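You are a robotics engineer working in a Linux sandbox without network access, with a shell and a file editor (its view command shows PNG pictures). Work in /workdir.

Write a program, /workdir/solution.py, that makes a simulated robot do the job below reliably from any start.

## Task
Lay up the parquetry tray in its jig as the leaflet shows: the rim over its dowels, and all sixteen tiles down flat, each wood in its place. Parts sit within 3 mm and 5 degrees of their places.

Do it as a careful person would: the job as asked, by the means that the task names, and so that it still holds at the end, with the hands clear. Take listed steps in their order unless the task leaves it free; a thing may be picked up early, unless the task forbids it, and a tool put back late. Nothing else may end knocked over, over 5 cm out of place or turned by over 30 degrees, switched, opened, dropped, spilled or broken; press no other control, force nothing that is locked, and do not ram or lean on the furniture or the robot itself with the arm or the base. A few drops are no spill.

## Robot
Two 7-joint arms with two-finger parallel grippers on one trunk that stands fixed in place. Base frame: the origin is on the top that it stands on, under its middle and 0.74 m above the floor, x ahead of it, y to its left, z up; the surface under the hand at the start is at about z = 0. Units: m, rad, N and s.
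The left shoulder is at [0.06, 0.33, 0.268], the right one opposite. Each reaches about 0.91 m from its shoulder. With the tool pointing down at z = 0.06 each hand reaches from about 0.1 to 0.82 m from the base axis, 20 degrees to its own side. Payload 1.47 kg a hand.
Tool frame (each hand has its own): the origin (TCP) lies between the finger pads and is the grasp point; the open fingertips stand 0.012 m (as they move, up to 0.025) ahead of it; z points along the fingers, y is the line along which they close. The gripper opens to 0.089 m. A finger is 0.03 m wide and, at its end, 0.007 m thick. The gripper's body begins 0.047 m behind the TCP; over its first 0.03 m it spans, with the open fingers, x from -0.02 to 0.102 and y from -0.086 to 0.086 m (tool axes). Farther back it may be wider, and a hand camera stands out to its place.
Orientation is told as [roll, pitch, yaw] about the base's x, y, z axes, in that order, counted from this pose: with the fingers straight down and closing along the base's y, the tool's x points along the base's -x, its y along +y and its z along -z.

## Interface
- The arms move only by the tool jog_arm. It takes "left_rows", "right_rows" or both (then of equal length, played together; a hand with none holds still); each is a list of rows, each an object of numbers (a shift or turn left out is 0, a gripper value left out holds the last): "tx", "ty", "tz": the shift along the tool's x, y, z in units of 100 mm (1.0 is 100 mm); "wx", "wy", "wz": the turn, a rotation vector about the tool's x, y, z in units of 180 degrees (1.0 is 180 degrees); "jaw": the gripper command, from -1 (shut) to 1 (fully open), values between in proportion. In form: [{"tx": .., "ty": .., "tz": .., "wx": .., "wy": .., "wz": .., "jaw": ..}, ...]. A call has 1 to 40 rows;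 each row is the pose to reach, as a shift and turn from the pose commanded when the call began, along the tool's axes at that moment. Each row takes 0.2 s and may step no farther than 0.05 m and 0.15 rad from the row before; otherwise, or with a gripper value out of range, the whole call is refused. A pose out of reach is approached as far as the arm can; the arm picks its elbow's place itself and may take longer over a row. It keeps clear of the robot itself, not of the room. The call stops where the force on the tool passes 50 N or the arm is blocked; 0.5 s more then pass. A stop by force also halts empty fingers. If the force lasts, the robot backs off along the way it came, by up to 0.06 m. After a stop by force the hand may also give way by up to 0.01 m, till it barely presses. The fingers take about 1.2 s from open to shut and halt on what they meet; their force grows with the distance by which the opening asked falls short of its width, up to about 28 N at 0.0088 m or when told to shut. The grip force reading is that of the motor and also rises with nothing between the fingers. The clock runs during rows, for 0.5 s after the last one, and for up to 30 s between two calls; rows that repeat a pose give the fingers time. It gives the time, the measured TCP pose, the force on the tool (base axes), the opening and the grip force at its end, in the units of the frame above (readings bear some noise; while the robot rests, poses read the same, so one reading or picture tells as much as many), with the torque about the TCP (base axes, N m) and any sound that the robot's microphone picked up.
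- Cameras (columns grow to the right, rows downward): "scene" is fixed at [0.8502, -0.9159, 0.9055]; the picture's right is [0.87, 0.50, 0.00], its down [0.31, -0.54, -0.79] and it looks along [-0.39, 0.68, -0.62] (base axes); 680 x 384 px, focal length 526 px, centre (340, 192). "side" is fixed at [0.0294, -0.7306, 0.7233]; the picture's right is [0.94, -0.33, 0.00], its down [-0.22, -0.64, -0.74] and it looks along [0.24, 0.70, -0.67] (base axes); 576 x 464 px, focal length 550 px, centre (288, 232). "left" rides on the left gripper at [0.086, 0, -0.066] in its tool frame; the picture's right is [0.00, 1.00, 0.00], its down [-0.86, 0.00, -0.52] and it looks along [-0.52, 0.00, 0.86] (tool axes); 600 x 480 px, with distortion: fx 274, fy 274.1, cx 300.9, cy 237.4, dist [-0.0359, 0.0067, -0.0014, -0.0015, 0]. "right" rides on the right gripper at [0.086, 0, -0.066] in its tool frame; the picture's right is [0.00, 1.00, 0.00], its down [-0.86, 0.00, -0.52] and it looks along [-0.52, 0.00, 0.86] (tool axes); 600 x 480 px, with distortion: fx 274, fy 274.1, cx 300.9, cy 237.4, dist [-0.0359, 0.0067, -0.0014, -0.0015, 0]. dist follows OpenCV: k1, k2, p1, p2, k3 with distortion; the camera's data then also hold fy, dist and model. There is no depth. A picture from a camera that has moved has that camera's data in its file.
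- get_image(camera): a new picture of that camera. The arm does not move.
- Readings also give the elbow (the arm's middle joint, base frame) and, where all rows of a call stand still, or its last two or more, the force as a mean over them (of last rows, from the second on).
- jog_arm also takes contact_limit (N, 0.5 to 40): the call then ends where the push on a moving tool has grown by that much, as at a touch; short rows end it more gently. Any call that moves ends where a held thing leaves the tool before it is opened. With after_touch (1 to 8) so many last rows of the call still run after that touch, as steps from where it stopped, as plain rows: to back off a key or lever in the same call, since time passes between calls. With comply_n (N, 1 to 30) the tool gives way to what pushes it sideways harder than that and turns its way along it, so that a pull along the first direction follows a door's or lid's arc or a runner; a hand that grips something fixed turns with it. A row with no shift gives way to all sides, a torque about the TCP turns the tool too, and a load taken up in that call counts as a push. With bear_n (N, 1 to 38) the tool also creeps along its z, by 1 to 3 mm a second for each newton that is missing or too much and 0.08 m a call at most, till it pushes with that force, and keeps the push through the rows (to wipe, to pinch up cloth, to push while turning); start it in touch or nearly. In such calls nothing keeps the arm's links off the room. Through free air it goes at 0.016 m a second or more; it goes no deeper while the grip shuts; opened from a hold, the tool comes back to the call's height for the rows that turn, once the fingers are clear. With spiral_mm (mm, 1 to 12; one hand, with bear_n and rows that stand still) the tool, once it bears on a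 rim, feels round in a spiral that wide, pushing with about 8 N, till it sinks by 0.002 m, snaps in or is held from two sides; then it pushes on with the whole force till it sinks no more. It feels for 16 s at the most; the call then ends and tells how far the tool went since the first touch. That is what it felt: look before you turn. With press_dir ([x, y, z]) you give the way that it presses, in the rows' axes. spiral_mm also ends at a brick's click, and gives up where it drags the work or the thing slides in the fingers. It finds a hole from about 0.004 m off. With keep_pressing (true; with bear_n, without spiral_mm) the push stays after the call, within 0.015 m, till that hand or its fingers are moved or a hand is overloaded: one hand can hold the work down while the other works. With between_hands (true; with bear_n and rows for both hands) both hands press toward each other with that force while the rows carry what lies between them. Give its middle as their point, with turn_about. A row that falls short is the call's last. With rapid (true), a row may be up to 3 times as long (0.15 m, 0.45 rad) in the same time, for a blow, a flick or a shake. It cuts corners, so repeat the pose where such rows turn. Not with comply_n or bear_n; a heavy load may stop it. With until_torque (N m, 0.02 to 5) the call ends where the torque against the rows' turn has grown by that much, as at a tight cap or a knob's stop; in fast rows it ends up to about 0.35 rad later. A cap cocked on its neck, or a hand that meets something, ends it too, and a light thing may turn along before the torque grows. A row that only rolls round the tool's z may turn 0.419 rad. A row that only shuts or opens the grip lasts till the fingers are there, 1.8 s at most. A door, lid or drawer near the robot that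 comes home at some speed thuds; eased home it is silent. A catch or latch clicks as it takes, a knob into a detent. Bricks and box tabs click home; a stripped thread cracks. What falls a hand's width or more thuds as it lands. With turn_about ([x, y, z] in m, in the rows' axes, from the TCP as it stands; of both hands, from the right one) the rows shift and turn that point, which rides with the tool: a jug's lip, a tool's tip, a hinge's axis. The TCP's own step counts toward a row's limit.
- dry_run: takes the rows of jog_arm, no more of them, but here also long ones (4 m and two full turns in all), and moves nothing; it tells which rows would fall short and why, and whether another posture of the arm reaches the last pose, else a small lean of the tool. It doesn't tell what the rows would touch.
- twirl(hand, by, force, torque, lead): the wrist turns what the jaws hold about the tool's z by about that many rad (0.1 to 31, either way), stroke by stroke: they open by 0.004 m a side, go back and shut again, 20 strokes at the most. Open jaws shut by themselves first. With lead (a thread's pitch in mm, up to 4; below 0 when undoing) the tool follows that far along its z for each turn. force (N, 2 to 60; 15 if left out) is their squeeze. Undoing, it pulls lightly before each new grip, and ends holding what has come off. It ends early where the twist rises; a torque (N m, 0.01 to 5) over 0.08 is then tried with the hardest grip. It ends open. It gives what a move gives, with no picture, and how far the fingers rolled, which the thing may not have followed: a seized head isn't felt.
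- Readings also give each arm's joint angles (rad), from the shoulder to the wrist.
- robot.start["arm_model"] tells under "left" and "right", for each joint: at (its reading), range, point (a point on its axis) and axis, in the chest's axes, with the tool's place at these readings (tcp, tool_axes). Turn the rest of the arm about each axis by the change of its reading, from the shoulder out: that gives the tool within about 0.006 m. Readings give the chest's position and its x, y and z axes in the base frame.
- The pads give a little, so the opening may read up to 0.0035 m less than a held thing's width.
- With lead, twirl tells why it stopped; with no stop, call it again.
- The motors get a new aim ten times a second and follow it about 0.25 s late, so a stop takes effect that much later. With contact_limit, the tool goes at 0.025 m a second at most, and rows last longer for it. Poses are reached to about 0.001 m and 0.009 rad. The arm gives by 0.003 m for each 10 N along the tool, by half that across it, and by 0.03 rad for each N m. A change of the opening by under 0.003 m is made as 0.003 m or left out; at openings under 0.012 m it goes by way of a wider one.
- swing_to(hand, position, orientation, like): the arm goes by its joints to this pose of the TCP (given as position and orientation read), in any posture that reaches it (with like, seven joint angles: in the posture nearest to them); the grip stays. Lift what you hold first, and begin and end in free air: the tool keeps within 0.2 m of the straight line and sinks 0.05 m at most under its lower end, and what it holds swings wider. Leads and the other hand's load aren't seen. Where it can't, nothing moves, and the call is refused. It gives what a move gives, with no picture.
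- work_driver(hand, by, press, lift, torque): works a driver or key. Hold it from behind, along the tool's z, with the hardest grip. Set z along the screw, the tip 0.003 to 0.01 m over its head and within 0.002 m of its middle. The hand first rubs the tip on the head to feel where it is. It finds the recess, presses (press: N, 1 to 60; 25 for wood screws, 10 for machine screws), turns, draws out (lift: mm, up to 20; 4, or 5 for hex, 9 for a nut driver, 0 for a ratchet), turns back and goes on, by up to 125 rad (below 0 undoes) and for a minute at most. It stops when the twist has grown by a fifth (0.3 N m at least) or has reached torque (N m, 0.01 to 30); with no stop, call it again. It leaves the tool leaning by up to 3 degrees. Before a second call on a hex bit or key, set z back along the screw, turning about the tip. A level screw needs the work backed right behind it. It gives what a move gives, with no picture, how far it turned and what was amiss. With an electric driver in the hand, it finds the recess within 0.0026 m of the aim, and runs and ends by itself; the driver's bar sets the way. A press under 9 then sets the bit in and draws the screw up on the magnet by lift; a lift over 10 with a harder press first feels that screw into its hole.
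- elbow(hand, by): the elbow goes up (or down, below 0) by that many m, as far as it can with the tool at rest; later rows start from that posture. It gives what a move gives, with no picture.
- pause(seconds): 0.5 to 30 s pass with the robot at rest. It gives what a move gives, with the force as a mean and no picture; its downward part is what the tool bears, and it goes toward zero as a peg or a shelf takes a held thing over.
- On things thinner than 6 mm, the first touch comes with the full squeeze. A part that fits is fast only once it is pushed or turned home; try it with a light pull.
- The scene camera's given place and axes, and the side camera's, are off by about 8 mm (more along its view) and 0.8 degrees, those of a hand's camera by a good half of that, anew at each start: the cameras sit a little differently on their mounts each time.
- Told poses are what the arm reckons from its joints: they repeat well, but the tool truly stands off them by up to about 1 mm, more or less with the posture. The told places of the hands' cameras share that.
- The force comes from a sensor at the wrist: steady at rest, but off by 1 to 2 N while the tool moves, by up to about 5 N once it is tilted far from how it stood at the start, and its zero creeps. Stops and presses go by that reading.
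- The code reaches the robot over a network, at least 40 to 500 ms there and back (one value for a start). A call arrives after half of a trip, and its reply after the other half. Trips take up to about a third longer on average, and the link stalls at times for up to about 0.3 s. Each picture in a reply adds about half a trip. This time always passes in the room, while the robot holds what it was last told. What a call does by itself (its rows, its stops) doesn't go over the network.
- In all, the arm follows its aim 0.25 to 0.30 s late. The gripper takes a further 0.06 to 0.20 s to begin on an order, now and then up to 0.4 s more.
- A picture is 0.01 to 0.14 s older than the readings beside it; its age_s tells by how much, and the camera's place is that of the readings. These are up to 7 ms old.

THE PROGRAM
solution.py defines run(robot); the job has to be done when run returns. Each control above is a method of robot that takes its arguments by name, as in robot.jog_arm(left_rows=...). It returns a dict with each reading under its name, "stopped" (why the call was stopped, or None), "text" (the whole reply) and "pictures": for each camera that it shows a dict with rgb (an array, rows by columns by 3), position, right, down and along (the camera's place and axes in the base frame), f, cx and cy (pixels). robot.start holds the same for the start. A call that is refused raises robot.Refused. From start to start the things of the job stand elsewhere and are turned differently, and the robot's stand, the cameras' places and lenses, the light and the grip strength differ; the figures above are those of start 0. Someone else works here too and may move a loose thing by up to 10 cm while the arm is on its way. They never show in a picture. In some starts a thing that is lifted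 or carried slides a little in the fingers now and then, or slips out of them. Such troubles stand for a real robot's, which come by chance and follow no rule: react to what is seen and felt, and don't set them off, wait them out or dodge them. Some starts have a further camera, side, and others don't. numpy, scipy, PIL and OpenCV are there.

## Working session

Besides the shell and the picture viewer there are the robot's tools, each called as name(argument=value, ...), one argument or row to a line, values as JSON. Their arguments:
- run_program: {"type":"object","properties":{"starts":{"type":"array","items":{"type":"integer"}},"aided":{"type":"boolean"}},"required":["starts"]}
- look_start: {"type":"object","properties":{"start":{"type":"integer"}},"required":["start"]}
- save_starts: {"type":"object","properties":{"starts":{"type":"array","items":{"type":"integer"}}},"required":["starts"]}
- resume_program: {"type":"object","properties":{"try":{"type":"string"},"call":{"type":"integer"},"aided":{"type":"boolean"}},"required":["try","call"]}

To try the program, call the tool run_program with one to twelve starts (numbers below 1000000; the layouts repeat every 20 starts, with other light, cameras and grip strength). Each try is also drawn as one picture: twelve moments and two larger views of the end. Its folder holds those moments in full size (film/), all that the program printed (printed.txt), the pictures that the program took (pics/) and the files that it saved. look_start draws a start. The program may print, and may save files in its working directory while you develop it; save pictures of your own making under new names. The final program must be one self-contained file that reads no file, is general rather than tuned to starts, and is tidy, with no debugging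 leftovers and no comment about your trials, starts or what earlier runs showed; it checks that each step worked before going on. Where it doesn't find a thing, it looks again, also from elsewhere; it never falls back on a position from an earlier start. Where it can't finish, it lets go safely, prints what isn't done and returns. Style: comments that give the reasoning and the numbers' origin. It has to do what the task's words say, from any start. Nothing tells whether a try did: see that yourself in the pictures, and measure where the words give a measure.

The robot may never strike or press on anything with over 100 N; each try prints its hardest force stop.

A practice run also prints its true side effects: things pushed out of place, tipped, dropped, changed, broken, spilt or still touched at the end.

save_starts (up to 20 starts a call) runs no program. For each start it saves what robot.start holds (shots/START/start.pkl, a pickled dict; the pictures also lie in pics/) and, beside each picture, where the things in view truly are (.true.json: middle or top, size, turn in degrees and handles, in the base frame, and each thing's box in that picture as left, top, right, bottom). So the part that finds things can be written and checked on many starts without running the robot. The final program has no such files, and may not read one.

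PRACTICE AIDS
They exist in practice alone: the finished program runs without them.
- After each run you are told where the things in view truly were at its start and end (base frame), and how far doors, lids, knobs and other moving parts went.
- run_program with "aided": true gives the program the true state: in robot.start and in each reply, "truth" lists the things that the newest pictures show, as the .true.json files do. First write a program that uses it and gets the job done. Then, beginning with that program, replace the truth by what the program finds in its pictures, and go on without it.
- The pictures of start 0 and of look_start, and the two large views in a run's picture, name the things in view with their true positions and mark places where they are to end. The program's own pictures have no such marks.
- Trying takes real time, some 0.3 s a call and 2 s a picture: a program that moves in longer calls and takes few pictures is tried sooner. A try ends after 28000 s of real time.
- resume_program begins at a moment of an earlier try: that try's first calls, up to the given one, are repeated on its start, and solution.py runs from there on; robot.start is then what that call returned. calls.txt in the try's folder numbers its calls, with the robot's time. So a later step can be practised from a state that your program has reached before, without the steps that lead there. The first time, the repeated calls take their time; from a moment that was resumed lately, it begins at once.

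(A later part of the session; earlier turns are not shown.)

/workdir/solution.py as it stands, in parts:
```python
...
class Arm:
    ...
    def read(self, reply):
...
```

run_program(
  starts=[505,509,515,516,512],
  aided=true,
)

```text
start 505: the program ran to its end; ended at 318 s after 170 calls; force stops 0; side effects: none; picture: runs/032_start505/film.png
truly, at the start (base frame, m): rim rail middle [0.484, -0.001, 0.013], turned -96.0 degrees; rim end middle [0.321, -0.573, 0.013], turned -107.0 degrees; rim rail middle [0.479, -0.198, 0.013], turned -76.0 degrees; rim end middle [0.338, 0.358, 0.013], turned 93.0 degrees; maple tile middle [0.465, 0.142, 0.007], turned -121.0 degrees; maple tile middle [0.386, -0.342, 0.007], turned -61.0 degrees; maple tile middle [0.386, 0.234, 0.007], turned -120.0 degrees; maple tile middle [0.179, -0.336, 0.007], turned -47.0 degrees; maple tile middle [0.312, 0.117, 0.007], turned -106.0 degrees; maple tile middle [0.386, -0.434, 0.007], turned -57.0 degrees; walnut tile middle [0.137, 0.083, 0.007], turned -126.0 degrees; walnut tile middle [0.465, 0.234, 0.007], turned -119.0 degrees; walnut tile middle [0.16, 0.246, 0.007], turned -116.0 degrees; walnut tile middle [0.307, -0.434, 0.007], turned -62.0 degrees; walnut tile middle [0.576, -0.383, 0.007], turned -44.0 degrees; walnut tile middle [0.386, 0.142, 0.007], turned -119.0 degrees
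truly, at the end (base frame, m): rim rail middle [0.406, -0.1, 0.032], turned 90.0 degrees; rim end middle [0.309, -0.22, 0.032], turned -90.0 degrees; rim rail middle [0.213, -0.099, 0.032], turned -90.0 degrees; rim end middle [0.311, 0.021, 0.032], turned 89.0 degrees; maple tile middle [0.465, 0.142, 0.007], turned -121.0 degrees; maple tile middle [0.386, -0.342, 0.007], turned -61.0 degrees; maple tile middle [0.386, 0.234, 0.007], turned -120.0 degrees; maple tile middle [0.179, -0.336, 0.007], turned -47.0 degrees; maple tile middle [0.244, -0.036, 0.026], turned 59.0 degrees; maple tile middle [0.386, -0.434, 0.007], turned -57.0 degrees; walnut tile middle [0.137, 0.083, 0.007], turned -126.0 degrees; walnut tile middle [0.465, 0.234, 0.007], turned -119.0 degrees; walnut tile middle [0.16, 0.246, 0.007], turned -116.0 degrees; walnut tile middle [0.307, -0.434, 0.007], turned -62.0 degrees; walnut tile middle [0.576, -0.383, 0.007], turned -44.0 degrees; walnut tile middle [0.386, 0.142, 0.007], turned -119.0 degrees
Stopped: END OF TEST

start 509: the program ran to its end; ended at 337 s after 174 calls; force stops 0; side effects: none; picture: runs/032_start509/film.png
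truly, at the start (base frame, m): rim rail middle [0.459, 0.107, 0.013], turned -90.0 degrees; rim end middle [0.22, -0.493, 0.013], turned -83.0 degrees; rim rail middle [0.529, -0.117, 0.013], turned -92.0 degrees; rim end middle [0.422, 0.475, 0.013], turned 94.0 degrees; maple tile middle [0.465, 0.242, 0.007], turned -121.0 degrees; maple tile middle [0.386, -0.242, 0.007], turned -61.0 degrees; maple tile middle [0.386, 0.334, 0.007], turned -120.0 degrees; maple tile middle [0.179, -0.249, 0.007], turned -25.0 degrees; maple tile middle [0.316, 0.216, 0.007], turned -102.0 degrees; maple tile middle [0.387, -0.346, 0.007], turned -61.0 degrees; walnut tile middle [0.118, 0.131, 0.007], turned -121.0 degrees; walnut tile middle [0.511, 0.358, 0.007], turned -100.0 degrees; walnut tile middle [0.165, 0.278, 0.007], turned -104.0 degrees; walnut tile middle [0.307, -0.334, 0.007], turned -62.0 degrees; walnut tile middle [0.466, -0.365, 0.007], turned -77.0 degrees; walnut tile middle [0.386, 0.242, 0.007], turned -119.0 degrees
truly, at the end (base frame, m): rim rail middle [0.214, 0.0, 0.032], turned -90.0 degrees; rim end middle [0.311, -0.12, 0.032], turned -89.0 degrees; rim rail middle [0.406, 0.001, 0.032], turned 90.0 degrees; rim end middle [0.309, 0.121, 0.032], turned 90.0 degrees; maple tile middle [0.465, 0.242, 0.007], turned -121.0 degrees; maple tile middle [0.245, 0.064, 0.026], turned -120.0 degrees; maple tile middle [0.386, 0.334, 0.007], turned -120.0 degrees; maple tile middle [0.179, -0.249, 0.007], turned -25.0 degrees; maple tile middle [0.319, 0.218, 0.007], turned -105.0 degrees; maple tile middle [0.387, -0.346, 0.007], turned -61.0 degrees; walnut tile middle [0.118, 0.131, 0.007], turned -121.0 degrees; walnut tile middle [0.511,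 0.358, 0.007], turned -100.0 degrees; walnut tile middle [0.165, 0.278, 0.007], turned -104.0 degrees; walnut tile middle [0.307, -0.334, 0.007], turned -62.0 degrees; walnut tile middle [0.466, -0.365, 0.007], turned -77.0 degrees; walnut tile middle [0.386, 0.242, 0.007], turned -119.0 degrees
Stopped: END OF TEST

start 515: the program ran to its end; ended at 320 s after 179 calls; force stops 0; side effects: none; picture: runs/032_start515/film.png
truly, at the start (base frame, m): rim rail middle [0.496, 0.079, 0.013], turned -94.0 degrees; rim end middle [0.392, -0.491, 0.013], turned -90.0 degrees; rim rail middle [0.475, -0.109, 0.013], turned -90.0 degrees; rim end middle [0.456, 0.485, 0.013], turned 67.0 degrees; maple tile middle [0.471, 0.227, 0.007], turned -137.0 degrees; maple tile middle [0.392, -0.214, 0.007], turned -74.0 degrees; maple tile middle [0.39, 0.333, 0.007], turned -104.0 degrees; maple tile middle [0.126, -0.209, 0.007], turned -87.0 degrees; maple tile middle [0.304, 0.218, 0.007], turned -113.0 degrees; maple tile middle [0.386, -0.334, 0.007], turned -57.0 degrees; walnut tile middle [0.142, 0.211, 0.007], turned -120.0 degrees; walnut tile middle [0.599, 0.301, 0.007], turned -101.0 degrees; walnut tile middle [0.183, 0.338, 0.007], turned -149.0 degrees; walnut tile middle [0.307, -0.334, 0.007], turned -62.0 degrees; walnut tile middle [0.511, -0.344, 0.007], turned -35.0 degrees; walnut tile middle [0.386, 0.242, 0.007], turned -119.0 degrees
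truly, at the end (base frame, m): rim rail middle [0.405, 0.0, 0.032], turned 90.0 degrees; rim end middle [0.309, -0.12, 0.032], turned -91.0 degrees; rim rail middle [0.214, 0.001, 0.032], turned -90.0 degrees; rim end middle [0.31, 0.121, 0.032], turned 89.0 degrees; maple tile middle [0.471, 0.227, 0.007], turned -137.0 degrees; maple tile middle [0.392, -0.214, 0.007], turned -74.0 degrees; maple tile middle [0.244, 0.063, 0.026], turned 61.0 degrees; maple tile middle [0.126, -0.209, 0.007], turned -87.0 degrees; maple tile middle [0.304, 0.218, 0.007], turned -113.0 degrees; maple tile middle [0.386, -0.334, 0.007], turned -57.0 degrees; walnut tile middle [0.142, 0.211, 0.007], turned -120.0 degrees; walnut tile middle [0.599, 0.301, 0.007], turned -101.0 degrees; walnut tile middle [0.183, 0.338, 0.007], turned -149.0 degrees; walnut tile middle [0.307, -0.334, 0.007], turned -62.0 degrees; walnut tile middle [0.511, -0.344, 0.007], turned -35.0 degrees; walnut tile middle [0.446, 0.287, 0.007], turned -119.0 degrees
Stopped: END OF TEST

start 516: the program ran to its end; ended at 331 s after 180 calls; force stops 0; side effects: none; picture: runs/032_start516/film.png
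truly, at the start (base frame, m): rim rail middle [0.461, 0.083, 0.013], turned -84.0 degrees; rim end middle [0.263, -0.479, 0.013], turned -101.0 degrees; rim rail middle [0.482, -0.109, 0.013], turned -86.0 degrees; rim end middle [0.424, 0.466, 0.013], turned 98.0 degrees; maple tile middle [0.465, 0.242, 0.007], turned -121.0 degrees; maple tile middle [0.386, -0.242, 0.007], turned -61.0 degrees; maple tile middle [0.386, 0.334, 0.007], turned -120.0 degrees; maple tile middle [0.106, -0.188, 0.007], turned -53.0 degrees; maple tile middle [0.307, 0.242, 0.007], turned -120.0 degrees; maple tile middle [0.386, -0.334, 0.007], turned -57.0 degrees; walnut tile middle [0.095, 0.161, 0.007], turned -118.0 degrees; walnut tile middle [0.529, 0.34, 0.007], turned -102.0 degrees; walnut tile middle [0.231, 0.253, 0.007], turned -111.0 degrees; walnut tile middle [0.307, -0.334, 0.007], turned -62.0 degrees; walnut tile middle [0.487, -0.333, 0.007], turned -97.0 degrees; walnut tile middle [0.386, 0.242, 0.007], turned -119.0 degrees
truly, at the end (base frame, m): rim rail middle [0.213, 0.0, 0.032], turned -90.0 degrees; rim end middle [0.31, -0.12, 0.032], turned -90.0 degrees; rim rail middle [0.406, 0.0, 0.032], turned 90.0 degrees; rim end middle [0.31, 0.121, 0.032], turned 89.0 degrees; maple tile middle [0.244, 0.064, 0.026], turned -121.0 degrees; maple tile middle [0.371, 0.4, 0.007], turned 180.0 degrees; maple tile middle [0.386, 0.334, 0.007], turned -120.0 degrees; maple tile middle [0.106, -0.188, 0.007], turned -53.0 degrees; maple tile middle [0.307, 0.242, 0.007], turned -120.0 degrees; maple tile middle [0.386, -0.334, 0.007], turned -57.0 degrees; walnut tile middle [0.095, 0.161, 0.007], turned -118.0 degrees; walnut tile middle [0.529, 0.34,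 0.007], turned -102.0 degrees; walnut tile middle [0.231, 0.253, 0.007], turned -111.0 degrees; walnut tile middle [0.307, -0.334, 0.007], turned -62.0 degrees; walnut tile middle [0.487, -0.333, 0.007], turned -97.0 degrees; walnut tile middle [0.386, 0.242, 0.007], turned -119.0 degrees
Stopped: END OF TEST

start 512: the program ran to its end; ended at 298 s after 163 calls; force stops 0; side effects: none; picture: runs/032_start512/film.png
truly, at the start (base frame, m): rim rail middle [0.484, 0.204, 0.013], turned -94.0 degrees; rim end middle [0.299, -0.406, 0.013], turned -65.0 degrees; rim rail middle [0.505, -0.01, 0.013], turned -92.0 degrees; rim end middle [0.248, 0.577, 0.013], turned 70.0 degrees; maple tile middle [0.465, 0.342, 0.007], turned -121.0 degrees; maple tile middle [0.386, -0.142, 0.007], turned -61.0 degrees; maple tile middle [0.386, 0.434, 0.007], turned -120.0 degrees; maple tile middle [0.17, -0.126, 0.007], turned -71.0 degrees; maple tile middle [0.307, 0.342, 0.007], turned -120.0 degrees; maple tile middle [0.386, -0.234, 0.007], turned -57.0 degrees; walnut tile middle [0.224, 0.313, 0.007], turned -100.0 degrees; walnut tile middle [0.554, 0.408, 0.007], turned -98.0 degrees; walnut tile middle [0.195, 0.422, 0.007], turned -125.0 degrees; walnut tile middle [0.307, -0.234, 0.007], turned -62.0 degrees; walnut tile middle [0.5, -0.251, 0.007], turned -39.0 degrees; walnut tile middle [0.386, 0.342, 0.007], turned -119.0 degrees
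truly, at the end (base frame, m): rim rail middle [0.405, 0.1, 0.032], turned 90.0 degrees; rim end middle [0.31, -0.021, 0.032], turned -90.0 degrees; rim rail middle [0.213, 0.1, 0.032], turned -90.0 degrees; rim end middle [0.31, 0.221, 0.032], turned 89.0 degrees; maple tile middle [0.465, 0.342, 0.007], turned -121.0 degrees; maple tile middle [0.386, -0.142, 0.007], turned -61.0 degrees; maple tile middle [0.244, 0.164, 0.026], turned -121.0 degrees; maple tile middle [0.17, -0.126, 0.007], turned -71.0 degrees; maple tile middle [0.307, 0.342, 0.007], turned -120.0 degrees; maple tile middle [0.386, -0.234, 0.007], turned -57.0 degrees; walnut tile middle [0.224, 0.313, 0.007], turned -100.0 degrees; walnut tile middle [0.554, 0.408, 0.007], turned -98.0 degrees; walnut tile middle [0.195, 0.422, 0.007], turned -125.0 degrees; walnut tile middle [0.307, -0.234, 0.007], turned -62.0 degrees; walnut tile middle [0.5, -0.251, 0.007], turned -39.0 degrees; walnut tile middle [0.386, 0.342, 0.007], turned -119.0 degrees
Stopped: END OF TEST
```

```bash
cd /workdir; for s in 505 509 515 516 512; do echo "-- $s"; sed -n '/PLANTED/,$p' runs/032_start$s/log.txt | grep -E "PLANTED|TROUBLE|hunt|drag|from under|tile seen|Error" | sed -E 's/ +/ /g' | cut -c1-110 | head -14; done
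```

```text
-- 505
 84 167.3 PLANTED [ -49.95 -165.33] 6.36
 129 249.2 hunt maple tile [ 260.24 -265.45] (array([ 260.71, -265.53, 9.18]), 6, 3)
 134 262.6 from under [ 0.02 -25.03 0. ]
 166 308.2 tile seen 0.90 [-0.57 1.69] -0.57 maple
-- 509
 88 165.2 PLANTED [-45.2 165.59] 44.19
 140 282.1 hunt maple tile [265.04 165.56] (array([264.8 , 166.57, 8.98]), 44, 1)
 145 293.9 from under [-0. 31.27 -0. ]
 171 326.6 tile seen 0.97 [-0.54 1.04] -0.68 maple
-- 515
 85 151.1 PLANTED [-55.98 164.6 ] 96.54
 132 247.0 hunt maple tile [254.09 163.72] (array([252.34, 166. , 9.48]), -86, 11)
 137 259.9 from under [ 0.01 10.68 -0. ]
 166 298.2 tile seen 0.94 [0.64 1.95] -1.34 maple
 173 307.7 tile seen 0.97 [-0.84 0.48] 0.77 maple
-- 516
 94 181.8 PLANTED [-51.06 164.3 ] 0.13
 144 269.9 hunt maple tile [259.66 165.01] (array([259.43, 165.31, 9.25]), 180, 0)
 149 282.4 from under [-0.06 30.18 0. ]
 177 320.4 tile seen 0.94 [-0.87 1.03] -1.18 maple
-- 512
 85 164.0 PLANTED [ -29. -164.19] 3.47
 127 234.2 hunt maple tile [281.2 -63.59] (array([282.45, -64.77, 9.93]), -174, 14)
 132 248.5 from under [ -0.03 -36.43 -0. ]
 160 286.8 tile seen 0.78 [0.12 0.8 ] -0.37 maple
```

```bash
cd /workdir && ls && python3 final.py && wc -l solution.py && cp solution.py final_2.py && python3 -c "import ast;ast.parse(open('solution.py').read())" && grep -n -i -E "x_plant|plant|log\.txt|open\(|truth|start [0-9]|run [0-9]" solution.py | head
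```

```text
__pycache__
body.py
build.sh
col.py
col2.py
colours.pkl
dims.py
e1.py
e2.py
e3.py
e4.py
e5.py
e6.py
e7.py
ed.py
explib.py
final.py
final_1.py
kin.py
lg.sh
log.txt
maps.py
mkres.py
mont.py
off.py
pics
r2.py
rec.py
runs
shots
sm.py
snap.pkl
solution.py
sp.py
src
src_v1
src_v2
src_v3
src_v4
src_v5
src_v6
start0
t1.py
t10.py
t11.py
t12.py
t13.py
t14.py
t15.py
t16.py
t17.py
t18.py
t19.py
t2.py
t20.py
t21.py
t22.py
t23.py
t24.py
t25.py
t26.py
t27.py
t28.py
t29.py
t3.py
t30.py
t31.py
t32.py
t33.py
t34.py
t35.py
t36.py
t37.py
t4.py
t40.py
t41.py
t42.py
t43.py
t44.py
t45.py
t5.py
t6.py
t7.py
t8.py
t9.py
tab.py
tl.sh
tv.py
vis0.py
vis1.py
unused arg crowding arm
unused arg crowding goal
unused arg hindrance arm
2062 lines
2061 solution.py
```

```bash
cd /workdir && sed -n 1,420p solution.py
```

```text
"""Lay up the parquetry tray: two rails and two ends over the dowels, then sixteen tiles.

The hand cameras survey the table and are calibrated on the jig. Each part is found by its
footprint, located by fitting its edges to a close picture, checked in the fingers, lowered by
feel and looked at in its place. A part that has been moved or has fallen is searched for and
taken up again. At the end the whole tray is measured.

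Units are metres, radians and newtons; a pose is a 4 x 4 matrix in the base frame.
"""
import collections
import functools
import itertools

import cv2
import numpy as np
from scipy.spatial.transform import Rotation

# ------------------------------------------------------------------------------ geometry

MM = 0.001
DEG = np.pi / 180
SIN60 = np.sqrt(3) / 2
UP = np.array([0.0, 0.0, 1.0])


def frame(position=(0, 0, 0), axes=np.eye(3)):
    pose = np.eye(4)
    pose[:3, :3], pose[:3, 3] = axes, position
    return pose


def flat(x=0.0, y=0.0, z=0.0, yaw=0.0):
    c, s = np.cos(yaw), np.sin(yaw)
    return frame((x, y, z), [[c, -s, 0], [s, c, 0], [0, 0, 1]])


def nudge(twist):
    """The pose for a shift and a rotation vector."""
    return frame(twist[:3], cv2.Rodrigues(np.array(twist[3:], float))[0])


def twist_of(pose):
    return np.r_[pose[:3, 3], Rotation.from_matrix(pose[:3, :3]).as_rotvec()]


def inverse(pose):
    return frame(-pose[:3, :3].T @ pose[:3, 3], pose[:3, :3].T)


def apply(pose, points):
    return np.asarray(points) @ pose[:3, :3].T + pose[:3, 3]


def shifted(pose, x=0.0, y=0.0, z=0.0):
    return frame(pose[:3, 3] + (x, y, z), pose[:3, :3])


def yaw_of(pose):
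    return np.arctan2(pose[1, 0], pose[0, 0])


def wrap(angle, period=2 * np.pi):
    return (angle + period / 2) % period - period / 2


def unit(vectors):
    return vectors / np.maximum(np.linalg.norm(vectors, axis=-1, keepdims=True), 1e-12)


def apart(a, b):
    """The level distance between two poses."""
    return np.linalg.norm(a[:2, 3] - b[:2, 3])


def unlike(a, b):
    """How far two poses differ: the larger of the shift and of the turn on a 40 mm arm."""
    twist = twist_of(inverse(a) @ b)
    return max(np.linalg.norm(twist[:3]), 0.04 * np.linalg.norm(twist[3:]))


def cheapest(options, extra=lambda *option: 0):
    """Of options (cost, ...), the one whose cost plus `extra` is least; None if none is finite.
    The extra cost is slow to work out, so it is asked only of those that may still win."""
    best, least = None, np.inf
    for cost, *option in sorted(options, key=lambda option: option[0]):
        if cost >= least:
            break
        cost += extra(*option)
        if cost < least:
            best, least = (cost, *option), cost
    return best


def box(x0, x1, y0, y1):
    return [(x0, y0), (x1, y0), (x1, y1), (x0, y1)]


def circle(centre, radius, count=16):
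    angles = np.arange(count) * 2 * np.pi / count
    return np.add(centre, radius * np.c_[np.cos(angles), np.sin(angles)])


class Prism:
    """A convex outline drawn out from z0 to z1, with its edges rounded."""

    def __init__(self, outline, z0, z1, rounding=0.5 * MM, joint=None, foot=True):
        """`joint` numbers a side that lies against another prism and so shows no edge.
        Without `foot`, the lower edges are hidden or too faint to be used."""
        self.outline, self.top, self.rounding = np.array(outline, float), z1, rounding
        count = len(self.outline)
        along = unit(np.roll(self.outline, -1, 0) - self.outline)
        out = np.c_[along[:, 1], -along[:, 0], np.zeros(count)]
        out *= np.sign(cv2.contourArea(self.outline.astype(np.float32), True))
        self.normals = np.vstack([out, UP, -UP])
        self.offsets = np.r_[(out[:, :2] * self.outline).sum(1), z1, -z0]
        before = np.roll(out, 1, 0)
        core = np.c_[self.outline, np.zeros(count)]
        core -= rounding * (out + before) / (1 + (out * before).sum(1, keepdims=True))
        high, low = core + (z1 - rounding) * UP, core + (z0 + rounding) * UP
        edges = []
        for i in range(count):
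            j = (i + 1) % count
            if i != joint:
                edges.append((high[i], high[j], out[i], UP, count < 16))
                if foot:
                    edges.append((low[i], low[j], out[i], -UP, False))
                if j != joint and (foot or count == 16):
                    edges.append((low[j], high[j], out[i], out[j], False))
        self.start, self.end, self.face_a, self.face_b, self.crease = map(np.array, zip(*edges))

    def distance(self, points):
        """How far points lie outside (a lower bound; below zero inside)."""
        return (points @ self.normals.T - self.offsets).max(-1)

    def hides(self, eye, points, grow):
        """Whether the lines of sight pass through the prism, grown sideways. Its top is
        taken as 2 mm lower, so that it hides no edge that lies level with it."""
        offsets = self.offsets + np.r_[np.full(len(self.outline), grow), -2 * MM, 0]
        rate = (points - eye) @ self.normals.T
        reach = (offsets - self.normals @ eye) / np.where(rate == 0, 1e-12, rate)
        enter = np.where(rate < 0, reach, 0).max(1)
        return enter < np.minimum(np.where(rate >= 0, reach, 1).min(1), 1)

    def edge_points(self, eye, spacing):
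        """Points, tangents and weights along the edges that show from the eye, `spacing`
        rad apart. A rounded crease shows less sharply than an outline, and counts half."""
        sight = unit(eye - self.start)
        a, b = (sight * self.face_a).sum(1), (sight * self.face_b).sum(1)
        outline = (a > 0) != (b > 0)
        counts = np.linalg.norm(sight - unit(eye - self.end), axis=1) / spacing
        # Long edges get ten points at most, so that a part's short ends count as well.
        counts = np.clip(counts.astype(int), len(self.outline) == 16, 10)
        counts *= outline | (self.crease & (np.minimum(a, b) > 0.1))
        index = np.repeat(np.arange(len(counts)), counts)
        share = np.concatenate([(np.arange(n) + 0.75) / (n + 0.5) for n in counts])
        span = (self.end - self.start)[index]
        points = self.start[index] + span * share[:, None]
        middle = unit(self.face_a + self.face_b)[index]
        grazed = unit(np.cross(span, points - eye))
        grazed *= np.sign((grazed * middle).sum(1, keepdims=True))
        points += self.rounding * np.where(outline[index, None], grazed, middle)
        return points, unit(span), np.where(outline[index], 1.0, 0.5)


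class Part:
    """A rigid thing at a pose: prisms, and the mouths of holes as (x, y, z)."""

    def __init__(self, kind, pose, wood=None):
        self.kind, self.pose, self.wood = kind, pose, wood
        self.prisms, self.holes = SHAPES[kind], HOLES.get(kind, ())
        self.outlines = [prism.outline for prism in self.prisms]
        self.corners, ends = (np.vstack([getattr(prism, name) for prism in self.prisms])
                              for name in ('start', 'end'))
        self.edges = np.stack([self.corners + share * (ends - self.corners)
                               for share in np.linspace(0.1, 0.9, 4)], 1)
        self.skin = np.vstack([self.corners, *self.edges])
        self.score = 0.0        # how well its outline matched when it was last seen,
        self.range = np.inf     # and from how far that was

    @property
    def tilt(self):
        return np.arccos(min(self.pose[2, 2], 1))

    @property
    def astray(self):
        """Whether it lies any other way than flat on the table."""
        return self.pose[2, 3] > 3 * MM or self.tilt > 4 * DEG

    @property
    def on_its_side(self):
        return self.kind == 'rail' and abs(self.pose[2, 1]) > 0.7

    def body(self, shares=(0.3, 0.7)):
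        """Points halfway up inside it, at these shares of the way from its middle outward."""
        points = []
        for prism in self.prisms:
            middle = prism.outline.mean(0)
            points += [np.r_[middle + share * (corner - middle), prism.top / 2]
                       for share in shares for corner in prism.outline]
        return np.array(points)

    def distance(self, points):
        points = apply(inverse(self.pose), points)
        solids = self.prisms + [HANDLE] * (self.kind == 'end')
        return min(prism.distance(points).min() for prism in solids)

    def hides(self, eye, points, grow=1 * MM):
        back = inverse(self.pose)
        eye, points = apply(back, eye), apply(back, points)
        return np.any([prism.hides(eye, points, grow) for prism in self.prisms], axis=0)

    def edge_points(self, eye, spacing):
        eye, found = apply(inverse(self.pose), eye), []
        for prism in self.prisms:
            points, tangents, weights = prism.edge_points(eye, spacing)
            for other in self.prisms:
                if other is not prism and len(points):
                    weights = weights * ~other.hides(eye, points, 1 * MM)
            found.append((points, tangents, weights))
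        ring = np.c_[circle((0, 0), 1), np.zeros(16)]
        for hole in self.holes:
            if unit(eye - hole)[2] > 0.3:
                found.append((hole + HOLE_RADIUS * ring, np.cross(UP, ring), np.ones(16)))
        points, tangents, weights = map(np.concatenate, zip(*found))
        shown = weights > 0
        return (apply(self.pose, points[shown]), tangents[shown] @ self.pose[:3, :3].T,
                weights[shown])


def clearance(points, parts):
    return min((part.distance(points) for part in parts), default=np.inf)


def overlap(a, b):
    """Whether two parts, seen from above, share more than 3 square centimetres."""
    return apart(a.pose, b.pose) < 0.25 and any(
        cv2.intersectConvexConvex(*(
            cv2.convexHull(apply(part.pose, prism.start)[:, :2].astype(np.float32) / MM)
            for part, prism in ((a, one), (b, other))))[0] > 300
        for one in a.prisms for other in b.prisms)


# ------------------------------------------------------------------------------- the kit
# Sizes are those of the parts as the hand cameras measure them. The tray is a hexagon on a
# triangular lattice of 50 mm, whose rows lie 43.3 mm apart; the tiles are 0.3 mm smaller.

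PITCH = 50 * MM
ROW = PITCH * SIN60
TILE_SIDE = 49.7 * MM
TILE_WIDTH = TILE_SIDE * SIN60
TILE_HEIGHT = 14 * MM
RIM_WIDTH, RIM_HEIGHT = 18 * MM, 26 * MM
MITRE = RIM_WIDTH / np.sqrt(3)
BOARD_TOP, FLOOR, DOWEL_TOP = 9 * MM, 19 * MM, 44 * MM
HOLE_RADIUS = 4.4 * MM
RAIL_HALF, LEG = 85.25 * MM, 120.8 * MM

# The jig's x points away from the robot and its y along the tray. A rail's x runs along it
# and its y to the inner side. An end's origin is its outer corner, its x points outward.
RAIL_AT, END_AT = 95.85 * MM, 146.2 * MM
DOWELS = [(i * x, j * y) for x, y in ((RAIL_AT, 50 * MM), (47.8 * MM, 108.15 * MM))
          for i in (1, -1) for j in (1, -1)]


def leg_point(side, along, inward):
    return along * np.array([-0.5, side * SIN60]) + inward * np.array([-SIN60, -side * 0.5])


SHAPES = {
    'jig': [Prism(box(-0.125, 0.125, -0.17, 0.17), 0, BOARD_TOP),
            Prism(MM * np.array([(0, -147.4), (106.2, -86.1), (106.2, 86.1), (0, 147.4),
                                 (-106.2, 86.1), (-106.2, -86.1)]), BOARD_TOP, FLOOR, foot=False)]
           + [Prism(circle(at, 4 * MM), FLOOR, DOWEL_TOP, 1 * MM, foot=False) for at in DOWELS],
    'tile': [Prism(TILE_SIDE * np.array([(SIN60, 0), (0, 0.5), (-SIN60, 0), (0, -0.5)]),
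                   0, TILE_HEIGHT, 1 * MM)],
    'rail': [Prism([(-RAIL_HALF, -RIM_WIDTH / 2), (RAIL_HALF, -RIM_WIDTH / 2),
                    (RAIL_HALF - MITRE, RIM_WIDTH / 2), (MITRE - RAIL_HALF, RIM_WIDTH / 2)],
                   0, RIM_HEIGHT)],
    'end': [Prism([leg_point(side, 0, 0), leg_point(side, LEG, 0),
                   leg_point(side, LEG - MITRE, RIM_WIDTH), leg_point(side, MITRE, RIM_WIDTH)],
                  0, RIM_HEIGHT, joint=3) for side in (1, -1)],
}
# An end's wire handle gives no edges worth fitting, but the fingers have to keep out of it.
HANDLE = Prism(MM * np.array(box(-19, 25, -33, 33)), 10 * MM, 16.5 * MM)
HOLES = {'rail': [np.array([side * 50 * MM, 0, RIM_HEIGHT]) for side in (1, -1)],
         'end': [np.r_[leg_point(side, LEG / 2, RIM_WIDTH / 2), RIM_HEIGHT] for side in (1, -1)]}

# The leaflet stands like a tent: 425 mm wide, its face leaning back by 30 degrees to a ridge
# 270 mm high. The prism lies on its side, with its origin in the middle of the front foot.
LEAFLET_HALF = 0.213
SHAPES['leaflet'] = [Prism([(0, 0), (0.3, 0), (0.15, 0.27)], -LEAFLET_HALF, LEAFLET_HALF)]
ON_ITS_SIDE = nudge([0, 0, 0, 90 * DEG, 0, 0])
LEAFLET_STRIP = box(0, 0.025, -LEAFLET_HALF, LEAFLET_HALF)

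WIDTH = {'tile': TILE_WIDTH, 'rail': RIM_WIDTH, 'end': RIM_WIDTH}
HEIGHT = {'tile': TILE_HEIGHT, 'rail': RIM_HEIGHT, 'end': RIM_HEIGHT}

RIM_PLACES = [('rail', flat(RAIL_AT, 0, FLOOR, 90 * DEG)),
              ('rail', flat(-RAIL_AT, 0, FLOOR, -90 * DEG)),
              ('end', flat(0, END_AT, FLOOR, 90 * DEG)),
              ('end', flat(0, -END_AT, FLOOR, -90 * DEG))]

# How a tile keeps off a wall while it is lowered, and by how much:
OPEN = 'open', 3 * MM           # clear of the arm's errors
WIDE = 'open', 7 * MM           # farther, where a tip would else graze a third wall
GUIDE = 'guide', 3 * MM         # the rim, felt for first, since a tile stands opposite
CORNERED = 'finger', 17 * MM    # the rim, with a finger between; the tile is pushed home after
NARROW = 'open', 0.0            # not at all, as there is no room to spare
ENCLOSED = 'slot', 0.0          # nor for a finger, as there are tiles on both sides

# The pattern, as the leaflet's view from above has it, four tiles to each of its steps 4 to 7.
# Each line: the wood; the tile's middle, in pitches to the right and rows up; and the two walls
# that it is pressed home against, by the direction toward them (degrees on the leaflet, 0 to
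# the right and 90 up). Pressing each tile home gathers all the play for the last ones.
PATTERN = [
    ('maple', -1.25, -1.5, {270: OPEN, 210: CORNERED}),
    ('maple', -1.75, -0.5, {270: OPEN, 210: WIDE}),
    ('walnut', -1.75, 0.5, {150: OPEN, 270: OPEN}),
    ('walnut', -1.25, 1.5, {90: GUIDE, 150: CORNERED}),
    ('maple', -0.25, -1.5, {270: OPEN, 210: OPEN}),
    ('cherry', -1, 0, {150: OPEN, 210: WIDE}),
    ('walnut', -0.25, -0.5, {270: OPEN, 150: OPEN}),
    ('maple', -0.25, 0.5, {270: OPEN, 210: WIDE}),
    ('walnut', -0.25, 1.5, {90: GUIDE, 150: OPEN}),
    ('cherry', 0.5, 1, {210: OPEN, 150: WIDE}),
    ('cherry', 0.5, -1, {150: OPEN, 210: WIDE}),
    ('walnut', 1.25, -1.5, {330: GUIDE, 270: CORNERED}),
    ('maple', 1.25, 1.5, {30: GUIDE, 90: CORNERED}),
    ('cherry', 2, 0, {330: CORNERED, 30: CORNERED}),
    ('maple', 1.25, -0.5, {270: NARROW, 30: ENCLOSED}),
    ('walnut', 1.25, 0.5, {}),
]
# All tiles of one wood lie alike: the direction of their long diagonal on the leaflet.
GRAIN = {'walnut': 30, 'cherry': 90, 'maple': 150}


def direction(degrees):
    """A direction on the leaflet in the jig's frame: the leaflet's right is the jig's -y."""
    return np.array([np.sin(degrees * DEG), -np.cos(degrees * DEG), 0])


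class Place:
    """Where a part belongs, in the jig's frame, and by which way a tile gets there."""

    def __init__(self, kind, pose, wood='oak', walls=()):
        self.kind, self.wood, self.plan = kind, wood, walls
        self.pose = self.entry = self.release = pose
        self.walls = np.reshape([direction(degrees) for degrees in walls], (-1, 3))
        self.enclosed = kind == 'tile' and not any(walls[degrees][1] for degrees in walls)
        self.gaps = []      # (kind, width, the shift that closes it by one and keeps the other)
        for degrees, way in zip(walls, np.linalg.pinv(self.walls).T):
            how, gap = walls[degrees]
            self.gaps.append((how, gap, way))
            self.entry = shifted(self.entry, *(-gap * way))
            if how == 'finger':
                self.release = shifted(self.release, *(-gap * way))

    def from_afar(self, extra):
        """The same place, with the tile let go that much farther from its walls."""
        walls = {degrees: ('finger', gap + extra) for degrees, (_, gap) in self.plan.items()}
        return Place(self.kind, self.pose, self.wood, walls)

    def way_home(self, pose):
        """The shift that closes what gaps over 2 mm a tile has left, where its back is free.
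        If it lies beyond one wall's place, the other wall will have given way as much."""
        gaps = self.walls @ (self.pose - pose)[:3, 3]
        gaps -= np.min(gaps, initial=0) * (self.release is not self.pose)
        return sum((gap * way for gap, (how, _, way) in zip(gaps, self.gaps)
                    if gap > 2 * MM and how in ('open', 'finger')), np.zeros(3))

    def misfit(self, pose):
        """How far a part lies beside the place, and how far it is turned from it."""
        period = np.pi if self.kind == 'tile' else 2 * np.pi
        return apart(pose, self.pose), abs(wrap(yaw_of(pose) - yaw_of(self.pose), period))

    def __str__(self):
        x, y = self.pose[:2, 3] / MM
        return f'{self.wood} {self.kind} at ({x:.0f}, {y:.0f}) mm in the jig'


PLACES = [Place(kind, pose) for kind, pose in RIM_PLACES] + [
    Place('tile', flat(up * ROW, -right * PITCH, FLOOR, (GRAIN[wood] - 90) * DEG), wood, walls)
    for wood, right, up, walls in PATTERN]


# -------------------------------------------------------------------------------- vision

# The hand camera as the task gives it, in the tool frame; calibration corrects it.
ALONG = unit(np.array([-0.5176, 0, 0.8556]))
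MOUNT = frame((0.086, 0, -0.066), np.array([(0, 1, 0), np.cross(ALONG, (0, 1, 0)), ALONG]).T)
HAND_ROW = 415      # below this row of a picture the gripper's body and links begin
EDGE_STEP = 4       # the least change of colour per pixel that counts as an edge
# A wood's red, green and blue in a picture over those of the table, in logarithms. The rim and
# the tray's floor both count as oak.
WOODS = {'maple': (0.6, 0.385, 0.15), 'cherry': (0.41, -0.22, -0.79),
         'walnut': (-0.215, -0.655, -0.985), 'oak': (0.49, 0.135, -0.33)}
# By how much light and shade alter the brightness, the red over green and the red over blue.
WOOD_SPREAD = (0.2, 0.035, 0.07)
CLIPPED = 245       # a colour's value from which on it may truly be any amount higher


def tip_ahead(gap):
    """How far the fingertips stand ahead of the TCP: they swing on links as they open."""
    return MM * np.interp(gap / MM, (0, 22.4, 44.5, 58.1, 75, 88.7),
                          (24.2, 25.2, 23.6, 21.4, 17, 12))


def finger_prisms(gap):
    """What the fingers and their links hide, in the tool frame."""
    tip = tip_ahead(gap)
    return [Prism(box(-0.016, 0.016, side * gap / 2, side * (gap / 2 + thick)),
                  tip - far, tip - near + 2 * MM)
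            for side in (1, -1)
            for thick, near, far in ((0.008, 0, 0.024), (0.016, 0.016, 0.05), (0.05, 0.04, 0.07))]


class View:
    """A picture of a hand camera, with the tool's pose at that moment."""

    def __init__(self, picture, arm):
```

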